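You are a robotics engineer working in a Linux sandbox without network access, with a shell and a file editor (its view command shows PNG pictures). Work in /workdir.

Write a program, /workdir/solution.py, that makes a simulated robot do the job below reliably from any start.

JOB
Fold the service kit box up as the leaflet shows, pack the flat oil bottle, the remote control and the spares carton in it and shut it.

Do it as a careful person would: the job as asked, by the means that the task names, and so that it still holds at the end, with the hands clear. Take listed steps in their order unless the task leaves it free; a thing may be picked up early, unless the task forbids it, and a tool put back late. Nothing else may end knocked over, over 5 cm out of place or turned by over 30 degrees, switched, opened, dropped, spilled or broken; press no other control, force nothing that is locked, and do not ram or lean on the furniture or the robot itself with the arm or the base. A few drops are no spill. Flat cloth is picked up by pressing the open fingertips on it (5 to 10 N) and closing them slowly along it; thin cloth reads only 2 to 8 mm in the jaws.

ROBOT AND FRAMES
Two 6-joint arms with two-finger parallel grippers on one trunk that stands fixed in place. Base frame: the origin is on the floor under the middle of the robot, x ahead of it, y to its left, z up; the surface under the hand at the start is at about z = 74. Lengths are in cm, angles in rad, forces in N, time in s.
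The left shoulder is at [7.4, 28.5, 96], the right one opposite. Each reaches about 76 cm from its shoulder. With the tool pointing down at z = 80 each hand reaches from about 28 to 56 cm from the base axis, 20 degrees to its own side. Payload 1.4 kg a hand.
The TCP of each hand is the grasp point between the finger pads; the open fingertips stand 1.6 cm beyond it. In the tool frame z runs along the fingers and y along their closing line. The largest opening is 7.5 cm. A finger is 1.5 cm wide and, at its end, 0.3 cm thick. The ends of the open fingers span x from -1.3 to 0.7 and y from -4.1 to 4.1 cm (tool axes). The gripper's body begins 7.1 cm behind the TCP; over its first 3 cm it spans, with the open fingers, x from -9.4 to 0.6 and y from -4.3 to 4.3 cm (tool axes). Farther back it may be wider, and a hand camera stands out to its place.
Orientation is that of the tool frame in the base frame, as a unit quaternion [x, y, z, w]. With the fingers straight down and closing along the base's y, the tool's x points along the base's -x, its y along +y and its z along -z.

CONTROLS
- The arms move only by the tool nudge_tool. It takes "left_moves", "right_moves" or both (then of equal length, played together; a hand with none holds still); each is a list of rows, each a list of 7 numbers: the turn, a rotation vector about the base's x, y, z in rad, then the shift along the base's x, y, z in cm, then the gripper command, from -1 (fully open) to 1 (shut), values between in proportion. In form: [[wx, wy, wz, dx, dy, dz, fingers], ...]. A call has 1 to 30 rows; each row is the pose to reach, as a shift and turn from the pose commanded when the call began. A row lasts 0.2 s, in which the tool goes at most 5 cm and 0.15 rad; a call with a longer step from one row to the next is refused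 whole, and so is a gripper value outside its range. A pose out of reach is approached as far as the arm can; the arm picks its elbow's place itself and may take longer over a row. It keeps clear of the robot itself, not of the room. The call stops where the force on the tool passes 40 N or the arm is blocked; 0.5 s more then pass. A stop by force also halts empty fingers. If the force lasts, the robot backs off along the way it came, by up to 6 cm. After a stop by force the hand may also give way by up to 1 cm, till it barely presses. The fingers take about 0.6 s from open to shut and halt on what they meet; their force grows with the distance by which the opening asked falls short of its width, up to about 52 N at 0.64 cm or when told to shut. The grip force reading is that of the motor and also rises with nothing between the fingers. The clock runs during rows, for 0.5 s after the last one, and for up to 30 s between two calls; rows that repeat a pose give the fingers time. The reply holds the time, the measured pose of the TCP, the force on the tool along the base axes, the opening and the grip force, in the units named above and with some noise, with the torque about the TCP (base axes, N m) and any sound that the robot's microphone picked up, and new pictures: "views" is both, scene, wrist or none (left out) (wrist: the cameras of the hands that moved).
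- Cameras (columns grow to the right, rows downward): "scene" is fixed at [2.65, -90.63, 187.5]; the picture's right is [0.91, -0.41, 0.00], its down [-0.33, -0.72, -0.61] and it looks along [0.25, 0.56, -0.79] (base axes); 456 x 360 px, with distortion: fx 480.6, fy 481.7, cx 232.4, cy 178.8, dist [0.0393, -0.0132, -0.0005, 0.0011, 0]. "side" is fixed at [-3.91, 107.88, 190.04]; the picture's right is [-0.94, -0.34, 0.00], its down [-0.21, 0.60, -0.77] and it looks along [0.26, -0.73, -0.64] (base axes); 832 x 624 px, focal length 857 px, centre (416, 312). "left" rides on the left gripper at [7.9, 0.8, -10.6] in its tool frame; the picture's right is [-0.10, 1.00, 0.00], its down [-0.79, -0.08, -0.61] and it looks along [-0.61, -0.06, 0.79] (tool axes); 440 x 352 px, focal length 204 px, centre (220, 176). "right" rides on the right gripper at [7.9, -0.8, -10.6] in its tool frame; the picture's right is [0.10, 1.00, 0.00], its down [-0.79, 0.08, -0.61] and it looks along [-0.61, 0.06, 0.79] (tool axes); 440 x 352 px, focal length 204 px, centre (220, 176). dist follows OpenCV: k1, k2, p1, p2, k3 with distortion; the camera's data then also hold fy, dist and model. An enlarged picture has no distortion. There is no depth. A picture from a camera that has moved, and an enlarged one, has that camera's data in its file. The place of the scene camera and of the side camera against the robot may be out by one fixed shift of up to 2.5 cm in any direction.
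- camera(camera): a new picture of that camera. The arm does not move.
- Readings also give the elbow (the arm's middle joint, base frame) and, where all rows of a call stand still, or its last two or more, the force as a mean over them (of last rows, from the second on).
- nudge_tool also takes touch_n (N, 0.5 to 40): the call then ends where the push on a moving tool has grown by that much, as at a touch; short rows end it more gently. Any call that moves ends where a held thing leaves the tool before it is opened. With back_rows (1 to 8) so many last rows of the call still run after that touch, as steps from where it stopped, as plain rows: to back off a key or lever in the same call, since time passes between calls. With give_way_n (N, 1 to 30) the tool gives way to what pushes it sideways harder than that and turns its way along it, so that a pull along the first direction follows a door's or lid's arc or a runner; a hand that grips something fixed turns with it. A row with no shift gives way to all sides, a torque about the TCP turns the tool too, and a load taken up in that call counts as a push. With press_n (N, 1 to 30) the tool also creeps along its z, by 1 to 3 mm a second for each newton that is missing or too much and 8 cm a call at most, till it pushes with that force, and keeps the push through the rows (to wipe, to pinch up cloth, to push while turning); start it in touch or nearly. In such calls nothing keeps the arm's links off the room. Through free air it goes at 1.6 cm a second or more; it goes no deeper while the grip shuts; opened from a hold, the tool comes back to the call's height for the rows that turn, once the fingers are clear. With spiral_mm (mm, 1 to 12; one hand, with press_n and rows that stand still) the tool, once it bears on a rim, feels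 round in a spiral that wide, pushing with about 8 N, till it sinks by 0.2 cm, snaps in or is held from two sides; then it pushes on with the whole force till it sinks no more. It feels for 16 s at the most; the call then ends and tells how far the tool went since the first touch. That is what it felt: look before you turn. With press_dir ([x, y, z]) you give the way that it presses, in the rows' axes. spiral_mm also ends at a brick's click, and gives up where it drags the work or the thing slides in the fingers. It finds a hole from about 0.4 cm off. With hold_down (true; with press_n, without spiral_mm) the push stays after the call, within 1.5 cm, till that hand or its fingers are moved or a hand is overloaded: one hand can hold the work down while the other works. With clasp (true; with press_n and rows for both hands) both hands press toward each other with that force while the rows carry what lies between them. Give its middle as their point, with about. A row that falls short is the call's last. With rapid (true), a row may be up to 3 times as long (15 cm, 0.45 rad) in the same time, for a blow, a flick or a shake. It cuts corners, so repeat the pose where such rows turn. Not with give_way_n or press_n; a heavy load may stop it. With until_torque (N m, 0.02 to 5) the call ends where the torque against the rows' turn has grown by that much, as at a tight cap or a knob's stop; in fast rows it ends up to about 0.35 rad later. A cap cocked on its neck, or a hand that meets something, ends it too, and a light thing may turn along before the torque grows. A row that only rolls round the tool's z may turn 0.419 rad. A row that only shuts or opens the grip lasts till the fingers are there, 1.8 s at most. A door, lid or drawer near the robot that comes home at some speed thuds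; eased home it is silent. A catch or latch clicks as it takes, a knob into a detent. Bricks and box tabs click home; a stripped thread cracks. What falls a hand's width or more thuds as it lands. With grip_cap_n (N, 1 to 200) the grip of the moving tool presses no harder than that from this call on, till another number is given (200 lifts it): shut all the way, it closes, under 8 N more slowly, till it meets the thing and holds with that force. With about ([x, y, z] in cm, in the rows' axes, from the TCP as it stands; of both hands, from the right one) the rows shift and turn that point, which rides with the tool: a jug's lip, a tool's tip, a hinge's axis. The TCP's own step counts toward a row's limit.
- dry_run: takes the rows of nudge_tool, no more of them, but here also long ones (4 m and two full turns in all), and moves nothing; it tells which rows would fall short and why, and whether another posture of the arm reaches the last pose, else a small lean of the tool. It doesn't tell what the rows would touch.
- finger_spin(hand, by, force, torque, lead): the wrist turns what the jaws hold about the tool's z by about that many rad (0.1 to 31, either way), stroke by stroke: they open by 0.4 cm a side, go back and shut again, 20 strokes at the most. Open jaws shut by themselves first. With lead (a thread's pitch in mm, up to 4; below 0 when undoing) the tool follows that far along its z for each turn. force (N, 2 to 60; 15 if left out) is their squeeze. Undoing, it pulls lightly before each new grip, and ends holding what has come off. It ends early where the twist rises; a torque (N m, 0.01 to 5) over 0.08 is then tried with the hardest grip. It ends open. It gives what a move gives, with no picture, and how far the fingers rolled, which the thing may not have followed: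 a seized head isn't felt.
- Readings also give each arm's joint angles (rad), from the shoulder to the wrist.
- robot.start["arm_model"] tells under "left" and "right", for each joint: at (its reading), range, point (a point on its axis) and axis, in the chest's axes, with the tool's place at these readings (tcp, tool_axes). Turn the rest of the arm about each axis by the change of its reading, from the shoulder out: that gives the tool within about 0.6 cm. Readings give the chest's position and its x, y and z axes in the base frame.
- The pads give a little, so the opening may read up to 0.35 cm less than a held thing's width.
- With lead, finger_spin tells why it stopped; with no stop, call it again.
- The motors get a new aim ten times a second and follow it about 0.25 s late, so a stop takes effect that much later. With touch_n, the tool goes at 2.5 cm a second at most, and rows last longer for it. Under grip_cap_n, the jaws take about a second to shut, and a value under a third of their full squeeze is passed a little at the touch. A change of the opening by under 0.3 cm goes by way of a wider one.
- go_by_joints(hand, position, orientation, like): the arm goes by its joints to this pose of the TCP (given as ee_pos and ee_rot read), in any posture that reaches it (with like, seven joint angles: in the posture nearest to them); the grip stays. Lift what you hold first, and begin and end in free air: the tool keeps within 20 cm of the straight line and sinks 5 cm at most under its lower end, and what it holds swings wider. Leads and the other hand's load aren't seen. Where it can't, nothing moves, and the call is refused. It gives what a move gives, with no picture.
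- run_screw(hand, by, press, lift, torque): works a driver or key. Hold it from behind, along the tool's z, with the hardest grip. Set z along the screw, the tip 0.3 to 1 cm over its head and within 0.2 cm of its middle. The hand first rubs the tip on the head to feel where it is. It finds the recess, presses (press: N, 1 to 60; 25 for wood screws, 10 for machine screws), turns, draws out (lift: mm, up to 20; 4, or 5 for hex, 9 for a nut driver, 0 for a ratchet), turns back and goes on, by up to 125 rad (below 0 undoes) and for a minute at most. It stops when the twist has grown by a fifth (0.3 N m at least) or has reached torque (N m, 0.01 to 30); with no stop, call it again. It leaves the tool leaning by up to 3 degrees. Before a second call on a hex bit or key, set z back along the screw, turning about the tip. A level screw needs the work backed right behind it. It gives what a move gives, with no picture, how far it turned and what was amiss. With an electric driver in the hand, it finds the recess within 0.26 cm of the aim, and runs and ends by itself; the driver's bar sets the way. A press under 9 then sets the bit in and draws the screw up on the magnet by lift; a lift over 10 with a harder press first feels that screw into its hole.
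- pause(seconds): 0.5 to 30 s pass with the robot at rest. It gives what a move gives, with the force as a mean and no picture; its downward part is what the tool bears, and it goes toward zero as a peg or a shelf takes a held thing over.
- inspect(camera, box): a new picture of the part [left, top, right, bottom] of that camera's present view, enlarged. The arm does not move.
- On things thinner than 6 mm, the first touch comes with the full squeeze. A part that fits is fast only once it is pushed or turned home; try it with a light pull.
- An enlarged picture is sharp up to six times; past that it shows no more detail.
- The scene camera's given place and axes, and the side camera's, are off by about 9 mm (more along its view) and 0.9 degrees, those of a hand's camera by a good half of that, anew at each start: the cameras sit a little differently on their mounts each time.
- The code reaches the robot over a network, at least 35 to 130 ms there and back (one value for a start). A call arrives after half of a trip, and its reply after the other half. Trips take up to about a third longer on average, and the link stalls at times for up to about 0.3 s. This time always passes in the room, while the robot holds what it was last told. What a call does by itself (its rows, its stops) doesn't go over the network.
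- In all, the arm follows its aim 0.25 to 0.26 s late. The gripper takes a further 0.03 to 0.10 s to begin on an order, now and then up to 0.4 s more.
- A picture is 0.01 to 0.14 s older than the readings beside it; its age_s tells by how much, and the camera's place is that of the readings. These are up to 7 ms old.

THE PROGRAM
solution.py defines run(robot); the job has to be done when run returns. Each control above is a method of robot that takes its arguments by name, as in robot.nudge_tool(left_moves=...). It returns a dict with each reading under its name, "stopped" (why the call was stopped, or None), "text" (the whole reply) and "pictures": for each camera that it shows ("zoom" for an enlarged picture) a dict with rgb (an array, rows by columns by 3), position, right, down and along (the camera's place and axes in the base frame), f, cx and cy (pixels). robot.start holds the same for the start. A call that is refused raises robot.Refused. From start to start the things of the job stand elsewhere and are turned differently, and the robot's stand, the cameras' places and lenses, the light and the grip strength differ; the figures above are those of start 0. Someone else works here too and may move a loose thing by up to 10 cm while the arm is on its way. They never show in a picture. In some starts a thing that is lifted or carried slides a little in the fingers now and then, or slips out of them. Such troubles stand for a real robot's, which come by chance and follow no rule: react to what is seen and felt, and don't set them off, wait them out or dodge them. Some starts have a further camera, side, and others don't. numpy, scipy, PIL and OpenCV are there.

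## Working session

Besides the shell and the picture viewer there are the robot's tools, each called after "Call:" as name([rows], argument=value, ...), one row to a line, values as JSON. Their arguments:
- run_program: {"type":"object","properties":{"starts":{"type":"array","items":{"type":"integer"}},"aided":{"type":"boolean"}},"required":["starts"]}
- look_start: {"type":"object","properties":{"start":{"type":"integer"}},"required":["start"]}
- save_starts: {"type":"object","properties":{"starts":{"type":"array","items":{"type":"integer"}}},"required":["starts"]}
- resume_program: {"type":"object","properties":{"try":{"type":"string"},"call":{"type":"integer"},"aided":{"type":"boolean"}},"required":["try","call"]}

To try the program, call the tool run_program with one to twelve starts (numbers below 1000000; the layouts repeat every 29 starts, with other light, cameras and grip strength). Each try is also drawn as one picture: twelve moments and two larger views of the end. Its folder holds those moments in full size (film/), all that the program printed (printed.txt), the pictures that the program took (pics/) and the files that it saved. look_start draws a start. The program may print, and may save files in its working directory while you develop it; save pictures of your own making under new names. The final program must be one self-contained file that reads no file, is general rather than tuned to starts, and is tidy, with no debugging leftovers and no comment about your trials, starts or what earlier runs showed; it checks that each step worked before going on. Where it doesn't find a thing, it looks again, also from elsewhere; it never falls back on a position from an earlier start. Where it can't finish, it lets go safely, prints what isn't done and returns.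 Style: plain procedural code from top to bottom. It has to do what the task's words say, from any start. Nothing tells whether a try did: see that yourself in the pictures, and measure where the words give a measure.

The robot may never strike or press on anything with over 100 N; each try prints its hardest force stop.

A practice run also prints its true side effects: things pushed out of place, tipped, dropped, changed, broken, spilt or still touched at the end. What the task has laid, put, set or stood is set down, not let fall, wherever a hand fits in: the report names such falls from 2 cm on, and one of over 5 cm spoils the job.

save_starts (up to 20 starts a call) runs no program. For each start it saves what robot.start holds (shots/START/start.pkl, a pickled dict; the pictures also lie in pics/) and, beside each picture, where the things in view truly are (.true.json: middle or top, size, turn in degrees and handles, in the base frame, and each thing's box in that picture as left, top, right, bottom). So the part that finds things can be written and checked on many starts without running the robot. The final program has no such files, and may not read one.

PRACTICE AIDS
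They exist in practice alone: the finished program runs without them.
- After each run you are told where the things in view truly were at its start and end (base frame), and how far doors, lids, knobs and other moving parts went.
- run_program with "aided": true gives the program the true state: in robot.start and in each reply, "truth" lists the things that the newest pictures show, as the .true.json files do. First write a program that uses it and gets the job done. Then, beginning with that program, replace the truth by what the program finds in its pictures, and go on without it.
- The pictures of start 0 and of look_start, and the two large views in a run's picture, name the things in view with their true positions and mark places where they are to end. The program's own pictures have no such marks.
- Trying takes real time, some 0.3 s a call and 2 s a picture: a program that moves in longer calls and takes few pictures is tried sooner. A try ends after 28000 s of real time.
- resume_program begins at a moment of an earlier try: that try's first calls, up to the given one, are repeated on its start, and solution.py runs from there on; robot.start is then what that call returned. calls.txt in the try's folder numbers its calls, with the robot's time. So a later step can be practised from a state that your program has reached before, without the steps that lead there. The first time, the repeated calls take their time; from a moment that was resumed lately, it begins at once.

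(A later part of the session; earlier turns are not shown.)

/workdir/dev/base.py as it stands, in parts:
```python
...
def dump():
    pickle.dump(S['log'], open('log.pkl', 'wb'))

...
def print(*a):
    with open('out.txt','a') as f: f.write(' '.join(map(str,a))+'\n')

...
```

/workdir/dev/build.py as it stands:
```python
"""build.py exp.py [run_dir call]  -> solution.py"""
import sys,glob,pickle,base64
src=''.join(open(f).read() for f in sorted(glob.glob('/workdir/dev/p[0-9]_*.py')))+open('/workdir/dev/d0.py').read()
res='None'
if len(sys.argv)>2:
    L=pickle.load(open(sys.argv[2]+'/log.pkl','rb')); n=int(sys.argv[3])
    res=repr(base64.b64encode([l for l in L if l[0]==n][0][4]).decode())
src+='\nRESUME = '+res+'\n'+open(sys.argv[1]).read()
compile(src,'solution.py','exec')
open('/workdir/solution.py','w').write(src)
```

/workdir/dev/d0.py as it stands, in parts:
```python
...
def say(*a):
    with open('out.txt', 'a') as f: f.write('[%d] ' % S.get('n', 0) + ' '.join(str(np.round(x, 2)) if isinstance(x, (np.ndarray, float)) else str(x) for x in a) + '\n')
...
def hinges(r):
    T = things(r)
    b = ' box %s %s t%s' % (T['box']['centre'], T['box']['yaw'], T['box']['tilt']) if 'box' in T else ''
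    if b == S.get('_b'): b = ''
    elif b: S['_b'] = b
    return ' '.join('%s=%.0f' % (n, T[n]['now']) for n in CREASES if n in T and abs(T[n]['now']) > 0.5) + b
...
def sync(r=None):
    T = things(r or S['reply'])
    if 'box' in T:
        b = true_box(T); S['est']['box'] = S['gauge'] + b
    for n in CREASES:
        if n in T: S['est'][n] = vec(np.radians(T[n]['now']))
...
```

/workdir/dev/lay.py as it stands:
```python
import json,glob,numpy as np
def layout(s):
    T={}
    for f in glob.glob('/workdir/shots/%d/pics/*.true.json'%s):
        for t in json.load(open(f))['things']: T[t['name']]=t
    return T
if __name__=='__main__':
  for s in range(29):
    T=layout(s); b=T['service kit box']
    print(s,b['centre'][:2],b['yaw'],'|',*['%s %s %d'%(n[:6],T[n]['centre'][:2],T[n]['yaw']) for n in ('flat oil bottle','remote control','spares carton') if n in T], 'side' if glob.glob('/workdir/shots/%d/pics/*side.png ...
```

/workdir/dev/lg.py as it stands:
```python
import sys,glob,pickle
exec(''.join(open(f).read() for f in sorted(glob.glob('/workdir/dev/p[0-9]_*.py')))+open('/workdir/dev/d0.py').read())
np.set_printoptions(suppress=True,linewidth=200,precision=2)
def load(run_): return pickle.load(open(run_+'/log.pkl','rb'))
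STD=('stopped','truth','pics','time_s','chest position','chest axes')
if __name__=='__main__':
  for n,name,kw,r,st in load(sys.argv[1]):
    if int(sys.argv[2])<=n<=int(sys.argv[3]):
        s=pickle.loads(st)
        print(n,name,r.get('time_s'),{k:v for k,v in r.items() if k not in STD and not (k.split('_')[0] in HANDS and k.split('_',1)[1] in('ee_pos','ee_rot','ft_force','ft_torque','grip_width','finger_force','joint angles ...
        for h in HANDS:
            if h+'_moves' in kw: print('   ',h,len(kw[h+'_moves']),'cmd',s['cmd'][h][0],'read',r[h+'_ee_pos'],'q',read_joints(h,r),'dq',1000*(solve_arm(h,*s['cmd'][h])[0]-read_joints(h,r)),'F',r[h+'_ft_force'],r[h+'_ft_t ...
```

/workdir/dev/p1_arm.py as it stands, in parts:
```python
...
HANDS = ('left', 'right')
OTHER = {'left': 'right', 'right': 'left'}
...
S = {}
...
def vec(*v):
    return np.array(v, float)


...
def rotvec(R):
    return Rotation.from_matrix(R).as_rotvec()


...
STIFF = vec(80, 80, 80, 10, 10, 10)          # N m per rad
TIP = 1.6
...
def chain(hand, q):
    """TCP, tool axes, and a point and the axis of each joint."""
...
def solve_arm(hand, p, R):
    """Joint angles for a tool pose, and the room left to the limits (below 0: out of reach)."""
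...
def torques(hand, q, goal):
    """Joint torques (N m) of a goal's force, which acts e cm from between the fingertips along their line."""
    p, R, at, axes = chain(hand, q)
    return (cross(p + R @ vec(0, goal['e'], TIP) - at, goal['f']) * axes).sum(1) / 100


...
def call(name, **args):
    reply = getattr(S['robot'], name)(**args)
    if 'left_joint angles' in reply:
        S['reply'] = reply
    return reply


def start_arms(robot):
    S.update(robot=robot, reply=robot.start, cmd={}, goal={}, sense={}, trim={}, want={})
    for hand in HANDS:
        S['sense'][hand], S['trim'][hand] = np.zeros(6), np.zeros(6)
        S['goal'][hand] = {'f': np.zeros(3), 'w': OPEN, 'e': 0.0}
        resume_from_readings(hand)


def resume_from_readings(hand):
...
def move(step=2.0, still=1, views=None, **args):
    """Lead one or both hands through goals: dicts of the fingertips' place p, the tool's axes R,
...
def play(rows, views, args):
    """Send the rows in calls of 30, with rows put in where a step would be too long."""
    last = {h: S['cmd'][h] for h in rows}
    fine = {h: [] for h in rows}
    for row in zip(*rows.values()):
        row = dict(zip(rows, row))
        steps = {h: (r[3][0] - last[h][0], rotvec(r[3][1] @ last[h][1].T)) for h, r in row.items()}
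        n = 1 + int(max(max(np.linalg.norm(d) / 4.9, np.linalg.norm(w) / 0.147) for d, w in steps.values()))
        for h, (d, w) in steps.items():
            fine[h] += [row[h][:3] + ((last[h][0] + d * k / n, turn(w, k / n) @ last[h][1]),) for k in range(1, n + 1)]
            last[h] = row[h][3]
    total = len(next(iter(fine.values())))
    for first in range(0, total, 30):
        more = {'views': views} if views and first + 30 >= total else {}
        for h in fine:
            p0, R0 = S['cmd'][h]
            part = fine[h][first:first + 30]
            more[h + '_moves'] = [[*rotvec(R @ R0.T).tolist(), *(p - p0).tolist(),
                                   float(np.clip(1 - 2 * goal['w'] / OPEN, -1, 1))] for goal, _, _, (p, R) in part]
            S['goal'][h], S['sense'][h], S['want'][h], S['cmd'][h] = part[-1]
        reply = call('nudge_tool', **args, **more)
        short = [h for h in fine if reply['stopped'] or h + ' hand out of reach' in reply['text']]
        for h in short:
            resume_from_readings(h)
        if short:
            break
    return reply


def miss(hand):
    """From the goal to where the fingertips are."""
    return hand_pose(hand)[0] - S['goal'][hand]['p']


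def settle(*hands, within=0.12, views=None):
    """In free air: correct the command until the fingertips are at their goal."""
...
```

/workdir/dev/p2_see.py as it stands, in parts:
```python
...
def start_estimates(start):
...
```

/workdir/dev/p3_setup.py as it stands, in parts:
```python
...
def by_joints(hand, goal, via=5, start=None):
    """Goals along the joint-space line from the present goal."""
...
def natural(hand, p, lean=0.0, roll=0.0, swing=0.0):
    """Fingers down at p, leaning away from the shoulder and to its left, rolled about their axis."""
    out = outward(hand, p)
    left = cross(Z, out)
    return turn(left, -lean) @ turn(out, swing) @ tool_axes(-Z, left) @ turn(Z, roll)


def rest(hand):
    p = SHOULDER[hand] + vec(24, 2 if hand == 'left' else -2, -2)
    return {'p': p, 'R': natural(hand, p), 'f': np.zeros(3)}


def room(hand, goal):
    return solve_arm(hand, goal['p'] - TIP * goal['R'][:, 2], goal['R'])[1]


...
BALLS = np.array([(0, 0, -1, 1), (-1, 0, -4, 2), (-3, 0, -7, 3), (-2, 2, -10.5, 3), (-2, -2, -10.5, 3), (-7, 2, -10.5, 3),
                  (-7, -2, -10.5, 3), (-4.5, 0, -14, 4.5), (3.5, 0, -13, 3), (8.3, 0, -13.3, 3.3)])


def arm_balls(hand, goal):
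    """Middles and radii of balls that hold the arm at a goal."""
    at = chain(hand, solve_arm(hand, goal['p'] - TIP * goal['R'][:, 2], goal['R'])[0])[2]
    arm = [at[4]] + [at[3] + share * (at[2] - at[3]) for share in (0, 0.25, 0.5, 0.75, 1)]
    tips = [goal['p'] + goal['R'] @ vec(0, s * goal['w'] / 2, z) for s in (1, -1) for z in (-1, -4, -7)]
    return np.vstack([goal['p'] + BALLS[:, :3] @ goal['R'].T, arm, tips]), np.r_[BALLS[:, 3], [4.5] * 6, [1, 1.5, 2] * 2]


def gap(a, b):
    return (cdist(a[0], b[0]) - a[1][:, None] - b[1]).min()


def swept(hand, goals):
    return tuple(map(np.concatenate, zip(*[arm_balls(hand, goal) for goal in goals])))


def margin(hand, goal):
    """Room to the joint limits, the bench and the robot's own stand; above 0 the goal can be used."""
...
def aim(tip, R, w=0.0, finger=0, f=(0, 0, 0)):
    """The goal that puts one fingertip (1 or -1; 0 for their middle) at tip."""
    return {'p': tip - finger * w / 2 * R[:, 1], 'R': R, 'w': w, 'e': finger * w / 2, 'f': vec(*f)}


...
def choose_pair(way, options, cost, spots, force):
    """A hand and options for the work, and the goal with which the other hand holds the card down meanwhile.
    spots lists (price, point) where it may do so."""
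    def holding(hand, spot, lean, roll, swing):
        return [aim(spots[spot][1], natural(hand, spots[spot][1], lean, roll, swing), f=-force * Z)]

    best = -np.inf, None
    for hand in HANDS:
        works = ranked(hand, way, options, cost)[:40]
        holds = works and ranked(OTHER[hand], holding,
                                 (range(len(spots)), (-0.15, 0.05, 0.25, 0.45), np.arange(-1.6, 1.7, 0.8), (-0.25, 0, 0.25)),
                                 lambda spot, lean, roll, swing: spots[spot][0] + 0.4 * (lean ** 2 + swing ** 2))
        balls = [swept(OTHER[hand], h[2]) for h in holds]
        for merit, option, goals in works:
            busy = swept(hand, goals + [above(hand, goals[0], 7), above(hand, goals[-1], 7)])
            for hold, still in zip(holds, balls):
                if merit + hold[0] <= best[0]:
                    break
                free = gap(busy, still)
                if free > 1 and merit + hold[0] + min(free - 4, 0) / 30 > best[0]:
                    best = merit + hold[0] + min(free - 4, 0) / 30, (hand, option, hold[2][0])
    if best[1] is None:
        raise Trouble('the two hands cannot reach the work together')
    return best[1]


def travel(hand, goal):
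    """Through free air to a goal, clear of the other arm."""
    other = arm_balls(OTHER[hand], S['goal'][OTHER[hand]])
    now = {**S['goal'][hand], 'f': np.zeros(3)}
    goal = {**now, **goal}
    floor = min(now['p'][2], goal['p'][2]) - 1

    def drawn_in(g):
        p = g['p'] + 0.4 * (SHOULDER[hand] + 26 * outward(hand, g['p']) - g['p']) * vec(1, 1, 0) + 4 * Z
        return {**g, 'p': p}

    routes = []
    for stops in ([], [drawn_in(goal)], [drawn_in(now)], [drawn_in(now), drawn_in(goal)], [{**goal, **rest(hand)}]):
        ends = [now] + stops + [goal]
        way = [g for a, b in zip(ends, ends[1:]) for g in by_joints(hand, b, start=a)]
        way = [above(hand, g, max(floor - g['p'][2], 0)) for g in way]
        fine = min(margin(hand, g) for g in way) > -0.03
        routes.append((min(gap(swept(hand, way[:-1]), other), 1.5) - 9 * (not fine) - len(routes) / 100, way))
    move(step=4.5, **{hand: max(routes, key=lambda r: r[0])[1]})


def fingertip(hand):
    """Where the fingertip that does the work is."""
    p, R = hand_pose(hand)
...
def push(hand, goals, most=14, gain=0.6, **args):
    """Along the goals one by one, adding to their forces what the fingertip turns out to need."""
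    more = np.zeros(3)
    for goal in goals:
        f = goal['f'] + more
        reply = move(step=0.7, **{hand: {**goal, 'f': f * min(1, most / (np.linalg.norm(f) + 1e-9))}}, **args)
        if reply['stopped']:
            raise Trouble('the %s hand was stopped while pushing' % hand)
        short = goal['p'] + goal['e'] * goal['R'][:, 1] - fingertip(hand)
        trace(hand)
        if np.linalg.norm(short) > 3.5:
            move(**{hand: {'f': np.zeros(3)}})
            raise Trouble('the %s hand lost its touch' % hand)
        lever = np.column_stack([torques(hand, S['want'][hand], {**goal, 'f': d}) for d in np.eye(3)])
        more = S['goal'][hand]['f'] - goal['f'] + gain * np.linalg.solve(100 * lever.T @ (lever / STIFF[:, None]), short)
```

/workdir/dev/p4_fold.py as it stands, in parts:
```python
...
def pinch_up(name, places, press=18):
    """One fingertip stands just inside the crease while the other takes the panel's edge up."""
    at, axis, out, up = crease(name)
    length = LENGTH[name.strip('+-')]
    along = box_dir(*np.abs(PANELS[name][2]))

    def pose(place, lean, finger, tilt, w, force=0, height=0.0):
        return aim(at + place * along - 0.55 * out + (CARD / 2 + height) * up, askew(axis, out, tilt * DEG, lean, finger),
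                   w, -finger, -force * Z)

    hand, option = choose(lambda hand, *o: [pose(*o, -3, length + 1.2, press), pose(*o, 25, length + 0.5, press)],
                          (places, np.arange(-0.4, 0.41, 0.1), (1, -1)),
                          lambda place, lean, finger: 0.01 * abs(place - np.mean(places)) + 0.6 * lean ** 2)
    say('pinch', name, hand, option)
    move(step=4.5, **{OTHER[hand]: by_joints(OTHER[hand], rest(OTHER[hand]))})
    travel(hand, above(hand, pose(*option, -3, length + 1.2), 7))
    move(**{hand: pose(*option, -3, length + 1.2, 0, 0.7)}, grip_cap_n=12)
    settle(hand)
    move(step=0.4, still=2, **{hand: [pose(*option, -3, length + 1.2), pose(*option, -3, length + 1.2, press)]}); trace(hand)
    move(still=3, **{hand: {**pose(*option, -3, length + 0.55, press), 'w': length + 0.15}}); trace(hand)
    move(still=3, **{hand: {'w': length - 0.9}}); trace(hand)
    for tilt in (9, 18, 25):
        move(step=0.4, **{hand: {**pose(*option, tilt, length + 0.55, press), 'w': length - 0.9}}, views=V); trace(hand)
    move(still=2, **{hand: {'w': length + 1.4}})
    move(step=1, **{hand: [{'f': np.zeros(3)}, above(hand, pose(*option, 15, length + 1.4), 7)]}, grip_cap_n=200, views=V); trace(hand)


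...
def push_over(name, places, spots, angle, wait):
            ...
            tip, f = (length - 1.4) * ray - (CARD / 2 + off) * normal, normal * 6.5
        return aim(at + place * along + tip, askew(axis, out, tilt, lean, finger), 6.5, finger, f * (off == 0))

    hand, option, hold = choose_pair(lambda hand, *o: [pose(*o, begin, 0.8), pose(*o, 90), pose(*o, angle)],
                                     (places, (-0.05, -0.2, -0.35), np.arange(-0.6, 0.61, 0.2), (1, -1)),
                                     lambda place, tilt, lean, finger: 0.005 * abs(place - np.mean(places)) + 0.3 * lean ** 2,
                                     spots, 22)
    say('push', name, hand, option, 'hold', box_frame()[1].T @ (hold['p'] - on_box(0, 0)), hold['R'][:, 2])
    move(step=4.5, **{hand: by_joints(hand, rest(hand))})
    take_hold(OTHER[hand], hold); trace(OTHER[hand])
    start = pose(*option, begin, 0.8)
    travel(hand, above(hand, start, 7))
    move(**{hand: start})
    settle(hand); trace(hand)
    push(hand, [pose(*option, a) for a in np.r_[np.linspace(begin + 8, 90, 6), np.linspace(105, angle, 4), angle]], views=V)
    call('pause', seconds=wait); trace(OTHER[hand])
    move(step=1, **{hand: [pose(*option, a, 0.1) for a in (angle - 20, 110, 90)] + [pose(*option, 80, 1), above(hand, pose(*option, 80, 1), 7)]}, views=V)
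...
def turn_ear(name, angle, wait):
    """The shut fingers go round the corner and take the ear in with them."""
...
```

```bash
cd /workdir; cat > dev/e19.py <<'E'
def main(robot):
    start_estimates(robot.start); start_arms(robot)
    move(step=4.5, left=by_joints('left', rest('left')), right=by_joints('right', rest('right')))
    rng = np.random.default_rng(0); out = []
    while len(out) < 160:
        c = vec(rng.uniform(30, 48), rng.uniform(-12, 12), 76)
        a = rng.uniform(-1.9, 1.9); d = vec(np.sin(a), np.cos(a), 0)
        G = {}
        for h, s in (('left', 1), ('right', -1)):
            R = natural(h, c, rng.uniform(-.2, .4), rng.uniform(-1.7, 1.7), rng.uniform(-.3, .3)); z = rng.uniform(-6, 6) * Z
            G[h] = [aim(c + z + s * d * k, R, 7.5) for k in np.linspace(14, 1, 27)]
        if min(room(h, g) for h in HANDS for g in G[h]) < .02: continue
        if gap(arm_balls('left', G['left'][0]), arm_balls('right', G['right'][0])) < 3: continue
        rows = {h + '_moves': [[*rotvec(g['R'] @ S['cmd'][h][1].T).tolist(), *(g['p'] - TIP * g['R'][:, 2] - S['cmd'][h][0]).tolist(), -1] for g in G[h]] for h in HANDS}
        try: t = robot.dry_run(**rows)['text']
        except robot.Refused as e: t = 'REFUSED ' + str(e)
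        out.append((G, t))
    pickle.dump(out, open('dry.pkl', 'wb'))
    for G, t in out[:4]: say(t)
E
python3 dev/build.py dev/e19.py
```

```text
(no output)
```

Call:
run_program(starts=[7], aided=true)

```text
start 7: the program ran to its end; ended at 18 s after 161 calls; force stops 0; side effects: none; picture: runs/027_start7/film.png
truly, at the start (base frame, cm): service kit box middle [41.3, -7.9, 74.1], turned -10.0 degrees; flat oil bottle middle [42.3, -39.9, 75.0], turned 101.0 degrees; service kit box inside top [41.3, -7.7, 74.3], turned -10.0 degrees; remote control middle [30.0, -34.9, 74.8], turned -107.0 degrees; spares carton middle [30.3, 27.5, 75.0], turned -177.0 degrees; service kit box left back ear middle [30.9, 4.7, 74.1], turned to 0.0 degrees (shut 90.0, open 0.0); service kit box inner wall middle [38.4, -23.6, 74.1], turned to -0.0 degrees (shut 90.0, open 0.0); service kit box wall top middle [38.9, -21.0, 74.1], turned to -0.0 degrees (shut 90.0, open 0.0); service kit box front wall middle [39.4, -18.3, 74.1], turned to -0.0 degrees (shut 90.0, open 0.0); service kit box left side middle [28.9, -5.6, 74.1], turned to 0.0 degrees (shut 90.0, open 0.0); service kit box left front ear middle [27.0, -16.2, 74.1], turned to -0.0 degrees (shut 90.0, open 0.0); service kit box left lid wing middle [33.7, 14.8, 74.1], turned to 0.0 degrees (shut 90.0, open 0.0); service kit box back wall middle [43.2, 2.5, 74.1], turned to -0.0 degrees (shut 90.0, open 0.0); service kit box right front ear middle [51.7, -20.7, 74.1], turned to -0.0 degrees (shut 90.0, open 0.0); service kit box lid middle [45.0, 12.4, 74.1], turned to 0.0 degrees (shut 90.0, open 0.0); service kit box right side middle [53.7, -10.1, 74.1], turned to 0.0 degrees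 (shut 90.0, open 0.0)
truly, at the end (base frame, cm): service kit box middle [41.3, -7.9, 74.1], turned -10.0 degrees; flat oil bottle middle [42.3, -39.9, 75.0], turned 101.0 degrees; service kit box inside top [41.3, -7.7, 74.3], turned -10.0 degrees; remote control middle [30.0, -34.9, 74.8], turned -107.0 degrees; spares carton middle [30.3, 27.5, 75.0], turned -177.0 degrees; service kit box inner wall middle [38.4, -23.6, 74.1], turned to -0.0 degrees (shut 90.0, open 0.0); service kit box wall top middle [38.9, -21.0, 74.1], turned to -0.0 degrees (shut 90.0, open 0.0); red lead middle [31.0, 46.7, 74.3]; service kit box left front ear middle [27.0, -16.2, 74.1], turned to -0.0 degrees (shut 90.0, open 0.0); service kit box front wall middle [39.4, -18.3, 74.1], turned to -0.0 degrees (shut 90.0, open 0.0); service kit box left lid wing middle [33.7, 14.8, 74.1], turned to 0.0 degrees (shut 90.0, open 0.0); service kit box lid flap middle [46.8, 21.9, 74.1], turned to 0.0 degrees (shut 90.0, open 0.0); service kit box right front ear middle [51.7, -20.7, 74.1], turned to -0.0 degrees (shut 90.0, open 0.0); service kit box lid middle [45.0, 12.4, 74.1], turned to 0.0 degrees (shut 90.0, open 0.0); red plug middle [28.6, 57.3, 74.6], turned 0.0 degrees; red plug middle [33.4, 57.3, 74.6], turned 0.0 degrees
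truly, parts that move: service kit box left back ear turns from 90 (shut) to 0 (open) degrees: 0 at the start, 0 to 0 on the way, 0 at the end; service kit box inner wall turns from 90 (shut) to 0 (open) degrees: -0 at the start, -0 to -0 on the way, -0 at the end; service kit box wall top turns from 90 (shut) to 0 (open) degrees: -0 at the start, -0 to -0 on the way, -0 at the end; service kit box front wall turns from 90 (shut) to 0 (open) degrees: -0 at the start, -0 to -0 on the way, -0 at the end; service kit box left side turns from 90 (shut) to 0 (open) degrees: 0 at the start, 0 to 0 on the way, 0 at the end; service kit box left front ear turns from 90 (shut) to 0 (open) degrees: -0 at the start, -0 to -0 on the way, -0 at the end; service kit box left lid wing turns from 90 (shut) to 0 (open) degrees: 0 at the start, 0 to 0 on the way, 0 at the end; service kit box back wall turns from 90 (shut) to 0 (open) degrees: -0 at the start, -0 to -0 on the way, -0 at the end
```

```bash
cd /workdir; cat runs/027*/out.txt | cut -c1-900
```

```text
[1] left hand would fall short: row 8 (row 8: the arm would meet the other arm; short by 0.4 cm and 0.0 rad; another posture of the arm reaches the last pose)
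[1] every row is in reach
[1] every row is in reach
[1] every row is in reach
```

```bash
cd /workdir; cat > dev/e19.py <<'E'
def main(robot):
    start_estimates(robot.start); start_arms(robot)
    move(step=4.5, left=by_joints('left', rest('left')), right=by_joints('right', rest('right')))
    rng = np.random.default_rng(0); out = []
    for k in range(12):
        while True:
            c = vec(rng.uniform(32, 44), rng.uniform(-8, 8), 80)
            H = aim(c, natural('left', c, rng.uniform(-.1, .4), rng.uniform(-1.7, 1.7), rng.uniform(-.3, .3)), 0 if k % 2 else 7.5)
            if room('left', H) > .05: break
        move(step=4.5, left=by_joints('left', H)); settle('left'); n = 0
        while n < 16:
            a = rng.uniform(-1.9, 1.9); d = vec(np.sin(a), -np.cos(a), 0); h = 'right'
            R = natural(h, c, rng.uniform(-.2, .4), rng.uniform(-1.7, 1.7), rng.uniform(-.3, .3)); z = rng.uniform(-4, 8) * Z
            G = [aim(c + z + d * k, R, 7.5) for k in np.linspace(26, 1, 26)]
            G = [g for g in G if room(h, g) > .02 and margin(h, g) > -.05]
            gaps = [gap(arm_balls('left', H), arm_balls(h, g)) for g in G]
            if not G or gaps[0] < 4 or min(gaps) > -2: continue
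            rows = {h + '_moves': [[*rotvec(g['R'] @ S['cmd'][h][1].T).tolist(), *(g['p'] - TIP * g['R'][:, 2] - S['cmd'][h][0]).tolist(), -1] for g in G]}
            try: t = robot.dry_run(**rows)['text']
            except robot.Refused as e: t = 'REFUSED ' + str(e)
            out.append((H, G, t)); n += 1
    pickle.dump(out, open('dry.pkl', 'wb'))
    for H, G, t in out[:6]: say(t)
E
python3 dev/build.py dev/e19.py
```

```text
(no output)
```

Call:
run_program(starts=[7])

```text
start 7: the program ran to its end; ended at 98 s after 227 calls; force stops 0; side effects: none; picture: runs/028_start7/film.png
truly, at the start (base frame, cm): service kit box middle [41.3, -7.9, 74.1], turned -10.0 degrees; flat oil bottle middle [42.3, -39.9, 75.0], turned 101.0 degrees; service kit box inside top [41.3, -7.7, 74.3], turned -10.0 degrees; remote control middle [30.0, -34.9, 74.8], turned -107.0 degrees; spares carton middle [30.3, 27.5, 75.0], turned -177.0 degrees; service kit box left back ear middle [30.9, 4.7, 74.1], turned to 0.0 degrees (shut 90.0, open 0.0); service kit box inner wall middle [38.4, -23.6, 74.1], turned to -0.0 degrees (shut 90.0, open 0.0); service kit box wall top middle [38.9, -21.0, 74.1], turned to -0.0 degrees (shut 90.0, open 0.0); service kit box front wall middle [39.4, -18.3, 74.1], turned to -0.0 degrees (shut 90.0, open 0.0); service kit box left side middle [28.9, -5.6, 74.1], turned to 0.0 degrees (shut 90.0, open 0.0); service kit box left front ear middle [27.0, -16.2, 74.1], turned to -0.0 degrees (shut 90.0, open 0.0); service kit box left lid wing middle [33.7, 14.8, 74.1], turned to 0.0 degrees (shut 90.0, open 0.0); service kit box back wall middle [43.2, 2.5, 74.1], turned to -0.0 degrees (shut 90.0, open 0.0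); service kit box right front ear middle [51.7, -20.7, 74.1], turned to -0.0 degrees (shut 90.0, open 0.0); service kit box lid middle [45.0, 12.4, 74.1], turned to 0.0 degrees (shut 90.0, open 0.0); service kit box right side middle [53.7, -10.1, 74.1], turned to 0.0 degrees (shut 90.0, open 0.0)
truly, at the end (base frame, cm): service kit box middle [41.3, -7.9, 74.1], turned -10.0 degrees; flat oil bottle middle [42.3, -39.9, 75.0], turned 101.0 degrees; service kit box inside top [41.3, -7.7, 74.3], turned -10.0 degrees; remote control middle [30.0, -34.9, 74.8], turned -107.0 degrees; spares carton middle [30.3, 27.5, 75.0], turned -177.0 degrees; service kit box back wall middle [43.2, 2.5, 74.1], turned to -0.0 degrees (shut 90.0, open 0.0); service kit box left back ear middle [30.9, 4.7, 74.1], turned to 0.0 degrees (shut 90.0, open 0.0); service kit box left side middle [28.9, -5.6, 74.1], turned to 0.0 degrees (shut 90.0, open 0.0); service kit box lid middle [45.0, 12.4, 74.1], turned to 0.0 degrees (shut 90.0, open 0.0); service kit box left lid wing middle [33.7, 14.8, 74.1], turned to 0.0 degrees (shut 90.0, open 0.0); service kit box right back ear middle [55.5, 0.2, 74.1], turned to 0.0 degrees (shut 90.0, open 0.0); service kit box right side middle [53.7, -10.1, 74.1], turned to 0.0 degrees (shut 90.0, open 0.0); service kit box front wall middle [39.4, -18.3, 74.1], turned to -0.0 degrees (shut 90.0, open 0.0); service kit box right lid wing middle [56.4, 10.6, 74.1], turned to 0.0 degrees (shut 90.0, open 0.0); service kit box left front ear middle [27.0, -16.2, 74.1], turned to -0.0 degrees (shut 90.0, open 0.0); service kit box lid flap middle [46.8, 21.9, 74.1], turned to 0.0 degrees (shut 90.0, open 0.0)
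truly, parts that move: service kit box left back ear turns from 90 (shut) to 0 (open) degrees: 0 at the start, 0 to 0 on the way, 0 at the end; service kit box inner wall turns from 90 (shut) to 0 (open) degrees: -0 at the start, -0 to -0 on the way, -0 at the end; service kit box wall top turns from 90 (shut) to 0 (open) degrees: -0 at the start, -0 to -0 on the way, -0 at the end; service kit box front wall turns from 90 (shut) to 0 (open) degrees: -0 at the start, -0 to -0 on the way, -0 at the end; service kit box left side turns from 90 (shut) to 0 (open) degrees: 0 at the start, 0 to 0 on the way, 0 at the end; service kit box left front ear turns from 90 (shut) to 0 (open) degrees: -0 at the start, -0 to -0 on the way, -0 at the end; service kit box left lid wing turns from 90 (shut) to 0 (open) degrees: 0 at the start, 0 to 0 on the way, 0 at the end; service kit box back wall turns from 90 (shut) to 0 (open) degrees: -0 at the start, -0 to -0 on the way, -0 at the end
```

```bash
cd /workdir; cat runs/028*/out.txt | cut -c1-400
```

```text
[35] right hand would fall short: row 24, 25, 26 (row 24: the arm would meet the other arm; short by 0.4 cm and 0.0 rad; no clear posture reaches the last pose from here; it does with the tool turned by [0.244, -0.052, 0.052] rad about the base axes)
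[35] right hand would fall short: row 12, 13, 14, 15, 16, 17, 18, 19, 20, 21, 22, 23, 24, 25, 26 (row 12: the arm would meet the other arm; short by 0.8 cm and 0.0 rad; no clear posture reaches the last pose from here)
[35] right hand would fall short: row 19, 20, 21, 22, 23, 24, 25, 26 (row 19: the arm would meet the other arm; short by 1.1 cm and 0.0 rad; no clear posture reaches the last pose from here; it does with the tool turned by [0.314, 0.401, 0.087] rad about the base axes)
[35] right hand would fall short: row 12, 13, 14, 15, 16, 17, 18, 19, 20, 21, 22, 23, 24, 25, 26 (row 12: the arm would meet the other arm; short by 0.7 cm and 0.0 rad; no clear posture reaches the last pose from here)
[35] right hand would fall short: row 14, 15, 16, 17, 18, 19, 20, 21, 22, 23, 24, 25 (row 14: the arm would meet the other arm; short by 0.6 cm and 0.0 rad; no clear posture reaches the last pose from here)
[35] right hand would fall short: row 17, 18, 19, 20, 21, 22, 23, 24, 25, 26 (row 17: the arm would meet the other arm; short by 0.5 cm and 0.0 rad; no clear posture reaches the last pose from here; it does with the tool turned by [0.419, -0.297, -0.087] rad about the base axes)
```

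```bash
cd /workdir; cat > dev/sc.py <<'E'
import sys; sys.path.insert(0,'/workdir/dev')
from lg import *
import re
out=pickle.load(open('runs/028_start7/dry.pkl','rb'))
rows=[]
for H,G,t in out:
    m=re.search(r'\(row (\d+): the arm would meet the other arm; short by ([\d.]+)',t)
    A=arm_balls('left',H)
    gs=[gap(A,arm_balls('right',g)) for g in G]
    if not m: rows.append((min(gs),'none',0)); continue
    k=int(m.group(1))-1; B=arm_balls('right',G[k]); D=cdist(A[0],B[0])-A[1][:,None]-B[1]
    rows.append((gs[k]+(gs[k-1]-gs[k])*min(1,float(m.group(2))),np.unravel_index(D.argmin(),D.shape),k))
v=np.array([r[0] for r in rows if r[1]!='none']); print(len(v),np.percentile(v,[0,5,25,50,75,95,100]))
print('none',np.round([r[0] for r in rows if r[1]=='none'],1))
print([(round(r[0],1),tuple(map(int,r[1]))) for r in sorted([r for r in rows if r[1]!='none'],key=lambda r:-r[0])[:25]])
# the event in run 026
L=load('runs/026_start7')
for n,name,kw,r,st in L:
    if n==84:
        s=pickle.loads(st); S.update(s)
        cm={h:dict(p=s['cmd'][h][0]+TIP*s['cmd'][h][1][:,2],R=s['cmd'][h][1],w=s['goal'][h]['w']) for h in HANDS}
        for a,A in (('cmd',cm),('goal',s['goal'])):
            for b,B in (('cmd',cm),('goal',s['goal'])): print('left',a,'right',b,gap(arm_balls('left',A['left']),arm_balls('right',B['right'])))
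E
python3 dev/sc.py
```

```text
144 [-7.49 -5.18 -3.27 -0.85  1.96  4.22  5.8 ]
none [-5.9 -6.8 -3.6 -6.8 -4.1 -4.9 -6.  -7.6 -7.4 -5.7 -5.  -5.7 -5.2 -2.1 -5.4 -4.2 -5.6 -4.6 -3.5 -6.9 -2.3 -5.2 -6.5 -7.1 -7.4 -6.7 -6.  -8.1 -3.3 -7.3 -5.7 -2.6 -6.  -5.4 -5.4 -4.  -6.9 -5.2 -4.6
 -7.  -7.6 -5.6 -6.  -6.7 -5.2 -3.5 -5.3 -4.3]
[(np.float64(5.8), (4, 17)), (np.float64(5.5), (10, 5)), (np.float64(5.0), (10, 5)), (np.float64(4.7), (5, 5)), (np.float64(4.6), (6, 10)), (np.float64(4.5), (6, 6)), (np.float64(4.4), (7, 5)), (np.float64(4.3), (10, 9)), (np.float64(3.9), (10, 3)), (np.float64(3.8), (10, 9)), (np.float64(3.7), (10, 6)), (np.float64(3.5), (5, 7)), (np.float64(3.5), (6, 6)), (np.float64(3.5), (10, 9)), (np.float64(3.2), (6, 5)), (np.float64(3.0), (6, 7)), (np.float64(3.0), (9, 6)), (np.float64(2.9), (7, 9)), (np.float64(2.9), (4, 5)), (np.float64(2.9), (5, 7)), (np.float64(2.9), (6, 18)), (np.float64(2.9), (6, 5)), (np.float64(2.8), (13, 10)), (np.float64(2.7), (8, 5)), (np.float64(2.6), (21, 3))]
left cmd right cmd 6.314750633594901
left cmd right goal 7.030828047533266
left goal right cmd 1.489598506999637
left goal right goal 3.155339833966382
```

```bash
cd /workdir; cat > dev/sc2.py <<'E'
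import sys; sys.path.insert(0,'/workdir/dev')
from lg import *
import re
from scipy.optimize import least_squares
out=pickle.load(open('runs/028_start7/dry.pkl','rb'))
def fr(h,g):
    at=chain(h,solve_arm(h,g['p']-TIP*g['R'][:,2],g['R'])[0])[2]
    return g['p'],g['R'],at
D=[];kind=[]
for H,G,t in out:
    m=re.search(r'\(row (\d+): the arm would meet the other arm; short by ([\d.]+)',t)
    k=len(G)
    if m:
        k=int(m.group(1))-1
        d=np.linalg.norm(G[k]['p']-G[k-1]['p']) if k else 9
        if d<1.1 and float(m.group(2))<1.6:
            g=dict(G[k],p=G[k]['p']+(G[k-1]['p']-G[k]['p'])*(float(m.group(2))-.3)); D.append((fr('left',H),fr('right',g))); kind.append(0)
    for j in range(k-2,-1,-2): D.append((fr('left',H),fr('right',G[j]))); kind.append(1)
kind=np.array(kind); print(len(D),(kind==0).sum())
P=[np.array([d[s][0] for d in D]) for s in (0,1)]; R=[np.array([d[s][1] for d in D]) for s in (0,1)]; AT=[np.array([d[s][2] for d in D]) for s in (0,1)]
def gaps(x,K):
    b=x[:3*K].reshape(K,3); C=[]
    for s in (0,1):
        c=P[s][:,None]+np.einsum('nij,kj->nki',R[s],np.c_[b[:,0],0*b[:,0],b[:,1]]); at=AT[s]
        C.append(np.concatenate([c,at[:,4:5],at[:,3:4]]+[(at[:,3]+f*(at[:,2]-at[:,3]))[:,None] for f in (.25,.5,.75,1)],1))
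    r=np.r_[b[:,2],x[-3],x[-2],[x[-1]]*4]
    return (np.linalg.norm(C[0][:,:,None]-C[1][:,None],axis=3)-r[:,None]-r).min((1,2))
rng=np.random.default_rng(0)
for K in (2,3,4):
  best=None
  for rep in range(8):
    x=np.r_[np.c_[rng.uniform(-5,4,K),rng.uniform(-16,-2,K),rng.uniform(2,5,K)].ravel(),4,4,4]
    f=lambda x:(lambda g:np.where(kind==0,g,np.minimum(g,0)))(gaps(x,K))
    r=least_squares(f,x,loss='soft_l1',f_scale=.5,max_nfev=40)
    if best is None or r.cost<best.cost: best=r
  g=gaps(best.x,K)
  print(K,round(best.cost,1),best.x.round(1),np.percentile(g[kind==0],[0,5,50,95,100]).round(2))
E
time python3 dev/sc2.py
```

```text
1638 138
2 218.7 [  6.1 -18.1   2.2 -15.9 -21.    2.2   2.7 -22.9   1.2] [-3.48 -2.05  2.08  8.58 12.45]
3 175.4 [-14.6 -14.7   1.9  13.2 -12.7   2.1   5.2 -20.8   1.6   2.8  -4.3   1. ] [-2.72 -1.15  1.58  7.25 10.45]
4 166.9 [ 14.1 -13.3   2.    3.9 -11.9   1.6 -14.9 -14.    1.7  -9.3  -5.6   1.6   2.6  -2.    1.3] [-2.54 -1.14  1.63  7.23 10.27]
real	1m39.939s
user	2m6.396s
sys	0m26.030s
```

```bash
cd /workdir; cat > dev/sc3.py <<'E'
import sys; sys.path.insert(0,'/workdir/dev')
from lg import *
import re
out=pickle.load(open('runs/028_start7/dry.pkl','rb'))
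def fr(h,g):
    at=chain(h,solve_arm(h,g['p']-TIP*g['R'][:,2],g['R'])[0])[2]
    return g['p'],g['R'],at
def seg(a,b): 
    t=np.linspace(0,1,12)[:,None]; return cdist(a[0]+t*(a[1]-a[0]),b[0]+t*(b[1]-b[0])).min()
def feats(H,g):
    A,B=fr('left',H),fr('right',g)
    F=lambda a:{'axis':(a[2][4],a[2][4]+9*a[1][:,2]),'w':(a[2][3],a[2][4]),'fore':(a[2][2],a[2][3]),'fing':(a[0],a[0]-8*a[1][:,2]),'cam':(a[0]+a[1]@vec(8,0,-13),)*2}
    a,b=F(A),F(B)
    return [seg(a[i],b[j]) for i,j in (('axis','axis'),('w','w'),('fore','fore'),('fing','fing'),('cam','cam'))]+[min(seg(a['cam'],b['axis']),seg(b['cam'],a['axis'])),min(seg(a['fing'],b['axis']),seg(b['fing'],a['axis']))]
print('axis w fore fing cam cam-axis fing-axis')
for i,(H,G,t) in enumerate(out[:48]):
    m=re.search(r'\(row (\d+): the arm would meet the other arm; short by ([\d.]+)',t)
    if m: k=int(m.group(1))-1; print(i//16,k,len(G),m.group(2),np.round(feats(H,G[k]),1))
    else: print(i//16,'none',np.round(np.min([feats(H,g) for g in G],0),1),t[:80])
E
time python3 dev/sc3.py
```

```text
axis w fore fing cam cam-axis fing-axis
0 23 26 0.4 [10.6 12.7 14.6  2.2  9.9  5.5  7.5]
0 11 26 0.8 [11.6 11.6 11.5 14.7 23.1 15.2 12.4]
0 18 26 1.1 [12.9 13.  13.1  7.5  6.5  6.4  9.5]
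0 11 26 0.7 [12.7 12.1 12.1 13.   8.4 14.3 13.7]
0 13 25 0.6 [14.1 13.7 12.6 10.9 10.5  3.7 12.3]
0 16 26 0.5 [11.4 13.4 13.5  9.7 12.6 12.7 11.5]
0 23 26 1.3 [10.8 11.8 11.8  2.6  9.3  6.5  7.4]
0 4 26 1.2 [21.  19.4 18.6 19.9 14.7 10.  19.2]
0 18 26 0.6 [13.2 13.3 13.1  7.9  2.9 10.6 11.2]
0 10 23 0.4 [12.9 11.9 11.5 13.4  7.4 10.4 13.4]
0 17 26 0.6 [12.9 12.8 12.9  8.   7.6  5.  10.3]
0 none [ 7.2 10.3  7.2  1.1  0.6  9.4  6.4] right hand would fall short: row 1, 2, 3, 4, 5 (row 1: the arm would meet the ro
0 18 26 0.7 [11.8 11.4 11.4  7.4  2.5 10.4 10.3]
0 19 26 1.3 [10.5 12.4 12.8  6.8  6.8  7.8  8.1]
0 14 26 0.8 [12.6 12.5 12.9  9.8  2.  10.7 12.9]
0 14 26 0.4 [10.9 12.2 12.8 12.4 20.8 10.9  9.1]
1 11 26 0.9 [11.4 13.4 14.1 13.9 22.9  9.6  9.6]
1 7 26 0.8 [11.4 14.7 18.6 18.  36.5 24.1 13.9]
1 14 17 0.9 [12.7 15.5 14.6  3.9  9.1  6.2  8.2]
1 none [ 2.9  4.   6.   0.3 10.7  6.8  1. ] right hand would fall short: row 1, 2, 3, 4, 5, 6, 7, 8, 9, 10, 11, 12, 13, 14, 
1 6 26 0.8 [10.1 12.  11.4 18.4 35.4 22.3 13.8]
1 11 23 0.7 [18.6 23.1 18.1 12.1 17.  10.7 12.9]
1 0 26 3.5 [14.4 14.2 14.5 24.1 37.1 24.  18.9]
1 7 24 1.1 [13.6 15.3 16.4 17.3 31.1 19.8 15.9]
1 7 26 0.7 [14.8 18.8 20.3 18.4 37.1 24.5 14.9]
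1 20 26 1.2 [ 6.8  8.7  7.6  6.  20.1  8.3  4.3]
1 none [10.5 12.4  7.3  1.5 16.1  5.3  6. ] every row is in reach
1 10 26 0.8 [20.7 21.9 20.7 16.5 19.5 11.  15.7]
1 none [ 3.3  5.3  8.7  0.4 16.4  5.3  0.4] right hand would fall short: row 1, 2, 3, 4, 5, 6, 7, 8, 9, 10, 11, 12, 13, 14, 
1 5 26 0.7 [23.1 22.6 22.8 20.9 19.6 11.6 19.6]
1 14 26 1.2 [12.9 15.  15.9 11.7 16.1  3.2  8.4]
1 7 25 0.4 [13.6 16.9 19.2 17.6 33.3 24.8 14.4]
2 18 26 1.0 [11.3 12.9 13.9  8.3 19.5  6.9  6.9]
2 13 25 0.8 [11.1 15.3 17.4 13.2 28.7 18.5 12.8]
2 25 26 0.8 [10.  13.2 15.9  2.8  7.2 10.3  5.7]
2 12 25 1.1 [12.6 13.3 13.9 14.  18.7 13.4 10.9]
2 15 19 0.7 [11.9 15.  17.   5.6 11.4  5.2  7.1]
2 none [5.1 7.4 9.3 1.2 4.2 7.  5.4] right hand would fall short: row 1, 2, 15, 16, 17, 18, 19, 20, 21, 22, 23, 24, 2
2 none [ 4.7  5.9  8.1  1.9 12.3  4.1  5.7] right hand would fall short: row 1, 2, 3, 4, 5, 6, 7, 8, 9, 10, 11, 12, 13, 14, 
2 19 26 0.8 [12.5 13.3 15.3  8.   4.7 10.   9.5]
2 14 26 0.5 [12.5 13.1 13.6 11.9 11.6 12.1 10.3]
2 7 25 1.3 [16.4 14.8 11.  17.7 19.3  7.6 16.5]
2 18 21 0.4 [ 9.8 12.8 14.8  3.2  1.6 11.3  7.8]
2 16 26 0.8 [11.4 14.2 15.6 10.6 23.5 12.4 10.6]
2 17 26 0.6 [12.1 12.9 14.5  9.5  7.3 13.1 11. ]
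2 18 26 0.5 [12.4 14.  16.2  8.7  7.2 15.5 11.3]
2 21 26 0.3 [10.4 13.7 15.8  5.9  9.9 14.5  9.8]
2 12 26 0.5 [12.9 14.3 16.  14.7 24.5 15.  12.4]
real	0m0.943s
user	0m1.022s
sys	0m0.072s
```

```bash
cd /workdir; python3 - <<'E'
s=open('dev/sc2.py').read()
s=s.replace("    k=len(G)\n","    k=len(G)\n    if not m and 'every row' not in t: continue\n").replace("for K in (2,3,4)","for K in (3,4)").replace("range(8)","range(4)").replace("range(k-2,-1,-2)","range(k-2,max(k-9,-1),-2)")
s=s.replace("np.c_[rng.uniform(-5,4,K),rng.uniform(-16,-2,K),rng.uniform(2,5,K)].ravel(),4,4,4]","(np.array([(-4.5,-11,5.5),(8,-13,3),(0,-3,2),(-4,-15,5)])[:K]+rng.normal(0,.7,(K,3))).ravel(),5.5,5.5,5.5]")
open('dev/sc2.py','w').write(s)
E
time python3 dev/sc2.py; python3 - <<'E'
import pickle,re,collections
out=pickle.load(open('/workdir/runs/028_start7/dry.pkl','rb'))
print(collections.Counter(re.sub(r'row \d+: ','',m) for H,G,t in out for m in re.findall(r'\((row \d+: [^;]*)',t)))
E
```

```text
690 138
3 58.7 [ -4.9 -14.9   5.8  12.2  -9.6  -0.6   5.3  -3.8   1.1   6.8   6.7  -0.9] [-4.96 -1.7   0.24  2.45  4.86]
4 58.9 [ -4.8 -14.    5.7  10.6  -7.    0.6   0.4  -0.9   0.8 -15.   -1.   -4.2   6.7   0.8   5.7] [-4.89 -1.63  0.14  2.63  5.26]
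Counter({'the arm would meet the other arm': 144, "the arm would meet the robot's body": 40})
real	0m13.565s
user	0m15.:00s
sys	0m3.090s
```

```bash
cd /workdir; python3 - <<'E'
s=open('dev/p1_arm.py').read()
s=s.replace('''        short = [h for h in fine if reply['stopped'] or h + ' hand out of reach' in reply['text']]
        for h in short:
            resume_from_readings(h)
        if short:
            break
''','''        if reply['stopped']:
            for h in fine:
                resume_from_readings(h)
            break
''')
open('dev/p1_arm.py','w').write(s)
s=open('dev/p3_setup.py').read()
s=s.replace("(-4.5, 0, -14, 4.5)","(-4.8, 0, -14, 5.8)")
s=s.replace('''def arm_balls(hand, goal):
    """Middles and radii of balls that hold the arm at a goal."""
    at = chain(hand, solve_arm(hand, goal['p'] - TIP * goal['R'][:, 2], goal['R'])[0])[2]
    arm = [at[4]] + [at[3] + share * (at[2] - at[3]) for share in (0, 0.25, 0.5, 0.75, 1)]
    tips = [goal['p'] + goal['R'] @ vec(0, s * goal['w'] / 2, z) for s in (1, -1) for z in (-1, -4, -7)]
    return np.vstack([goal['p'] + BALLS[:, :3] @ goal['R'].T, arm, tips]), np.r_[BALLS[:, 3], [4.5] * 6, [1, 1.5, 2] * 2]
''','''def arm_balls(hand, goal, commanded=False):
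    """Middles and radii of balls that hold the arm at a goal, or at the command that gives the goal's force."""
    q = solve_arm(hand, goal['p'] - TIP * goal['R'][:, 2], goal['R'])[0]
    p, R, at, _ = chain(hand, q + torques(hand, q, goal) / STIFF if commanded else q)
    arm = [at[4]] + [at[3] + share * (at[2] - at[3]) for share in (0, 0.25, 0.5, 0.75, 1)]
    tool = np.vstack([BALLS[:, :3], [(0, s * goal['w'] / 2, z) for s in (1, -1) for z in (-1, -4, -7)]])
    return np.vstack([p + (tool + TIP * Z) @ R.T, arm]), np.r_[BALLS[:, 3], [1, 1.5, 2] * 2, 6.8, [6] * 5]
''')
s=s.replace('''    return tuple(map(np.concatenate, zip(*[arm_balls(hand, goal) for goal in goals])))''','''    balls = [arm_balls(hand, goal) for goal in goals] + [arm_balls(hand, goal, True) for goal in goals if np.any(goal['f'])]
    return tuple(map(np.concatenate, zip(*balls)))''')
s=s.replace("balls = [swept(OTHER[hand], h[2]) for h in holds]","balls = [arm_balls(OTHER[hand], h[2][0]) for h in holds]")
s=s.replace('''    move(step=4.5, **{hand: max(routes, key=lambda r: r[0])[1]})
''','''    move(step=4.5, **{hand: max(routes, key=lambda r: r[0])[1]})
    if np.linalg.norm(miss(hand)) > 1.5:
        resume_from_readings(hand)
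        move(**{hand: goal})
''')
open('dev/p3_setup.py','w').write(s)
s=open('dev/p4_fold.py').read()
s=s.replace('move(step=4.5, **{hand: by_joints(hand, rest(hand))})','travel(hand, rest(hand))').replace('move(step=4.5, **{OTHER[hand]: by_joints(OTHER[hand], rest(OTHER[hand]))})','travel(OTHER[hand], rest(OTHER[hand]))')
open('dev/p4_fold.py','w').write(s)
E
cat > dev/e20.py <<'E'
def main(robot):
    sync()
    for name in ('ear+','ear-','rear+','rear-'):
        turn_ear(name,135,3)
        sync()
    sync(call('camera',camera='side')); say(hinges(S['reply']))
E
python3 dev/build.py dev/e20.py runs/026_start7 89; python3 dev/mock.py 7 runs/026_start7 89
```

```text
[89] ear ear+ right (0, np.float64(-4.440892098500626e-16)) hold [-3.  -0.   0.3] [ 0.17 -0.18 -0.97]
[90] Traceback (most recent call last):
  File "/workdir/solution.py", line 874, in run
    main(robot)
    ~~~~^^^^^^^
  File "/workdir/solution.py", line 914, in main
    turn_ear(name,135,3)
    ~~~~~~~~^^^^^^^^^^^^
  File "/workdir/solution.py", line 803, in turn_ear
    travel(hand, rest(hand))
    ~~~~~~^^^^^^^^^^^^^^^^^^
  File "/workdir/solution.py", line 664, in travel
    if np.linalg.norm(miss(hand)) > 1.5:
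                      ~~~~^^^^^^
  File "/workdir/solution.py", line 228, in miss
    return hand_pose(hand)[0] - S['goal'][hand]['p']
           ~~~~~~~~~^^^^^^
  File "/workdir/solution.py", line 130, in hand_pose
    p, R = chain(hand, link_angles(hand) + S['est'][hand][:6])[:2]
                       ~~~~~~~~~~~^^^^^^
  File "/workdir/solution.py", line 124, in link_angles
    q = read_joints(hand, S['reply'])
  File "/workdir/solution.py", line 100, in read_joints
    q = np.array(reply[hand + '_joint angles'], float)[[0, 1, 3, 4, 5, 6]]
                 ~~~~~^^^^^^^^^^^^^^^^^^^^^^^^
KeyError: 'right_joint angles'

 cpu 0.9 sim 4 calls 1
```

```bash
cd /workdir; sed -i 's/^    sync()$/    S["est"]["side+"]=vec(79*DEG)/' dev/e20.py; python3 dev/build.py dev/e20.py runs/026_start7 88; python3 dev/mock.py 7 runs/026_start7 88
```

```text
[88] ear ear+ right (0, np.float64(-0.40000000000000036)) hold [-3.   2.   0.3] [ 0.17 -0.18 -0.97]
[106] ear ear- right (0, np.float64(1.5999999999999992)) hold [3.  2.  0.3] [ 0.01 -0.34 -0.94]
[123] ear rear+ left (0.3, np.float64(-1.6)) hold [-6.  -4.   0.3] [ 0.21  0.14 -0.97]
[141] ear rear- left (0.15, np.float64(-1.6)) hold [0.  0.  0.3] [-0.09  0.23 -0.97]
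[159] 
 cpu 6.6 sim 149 calls 66
```

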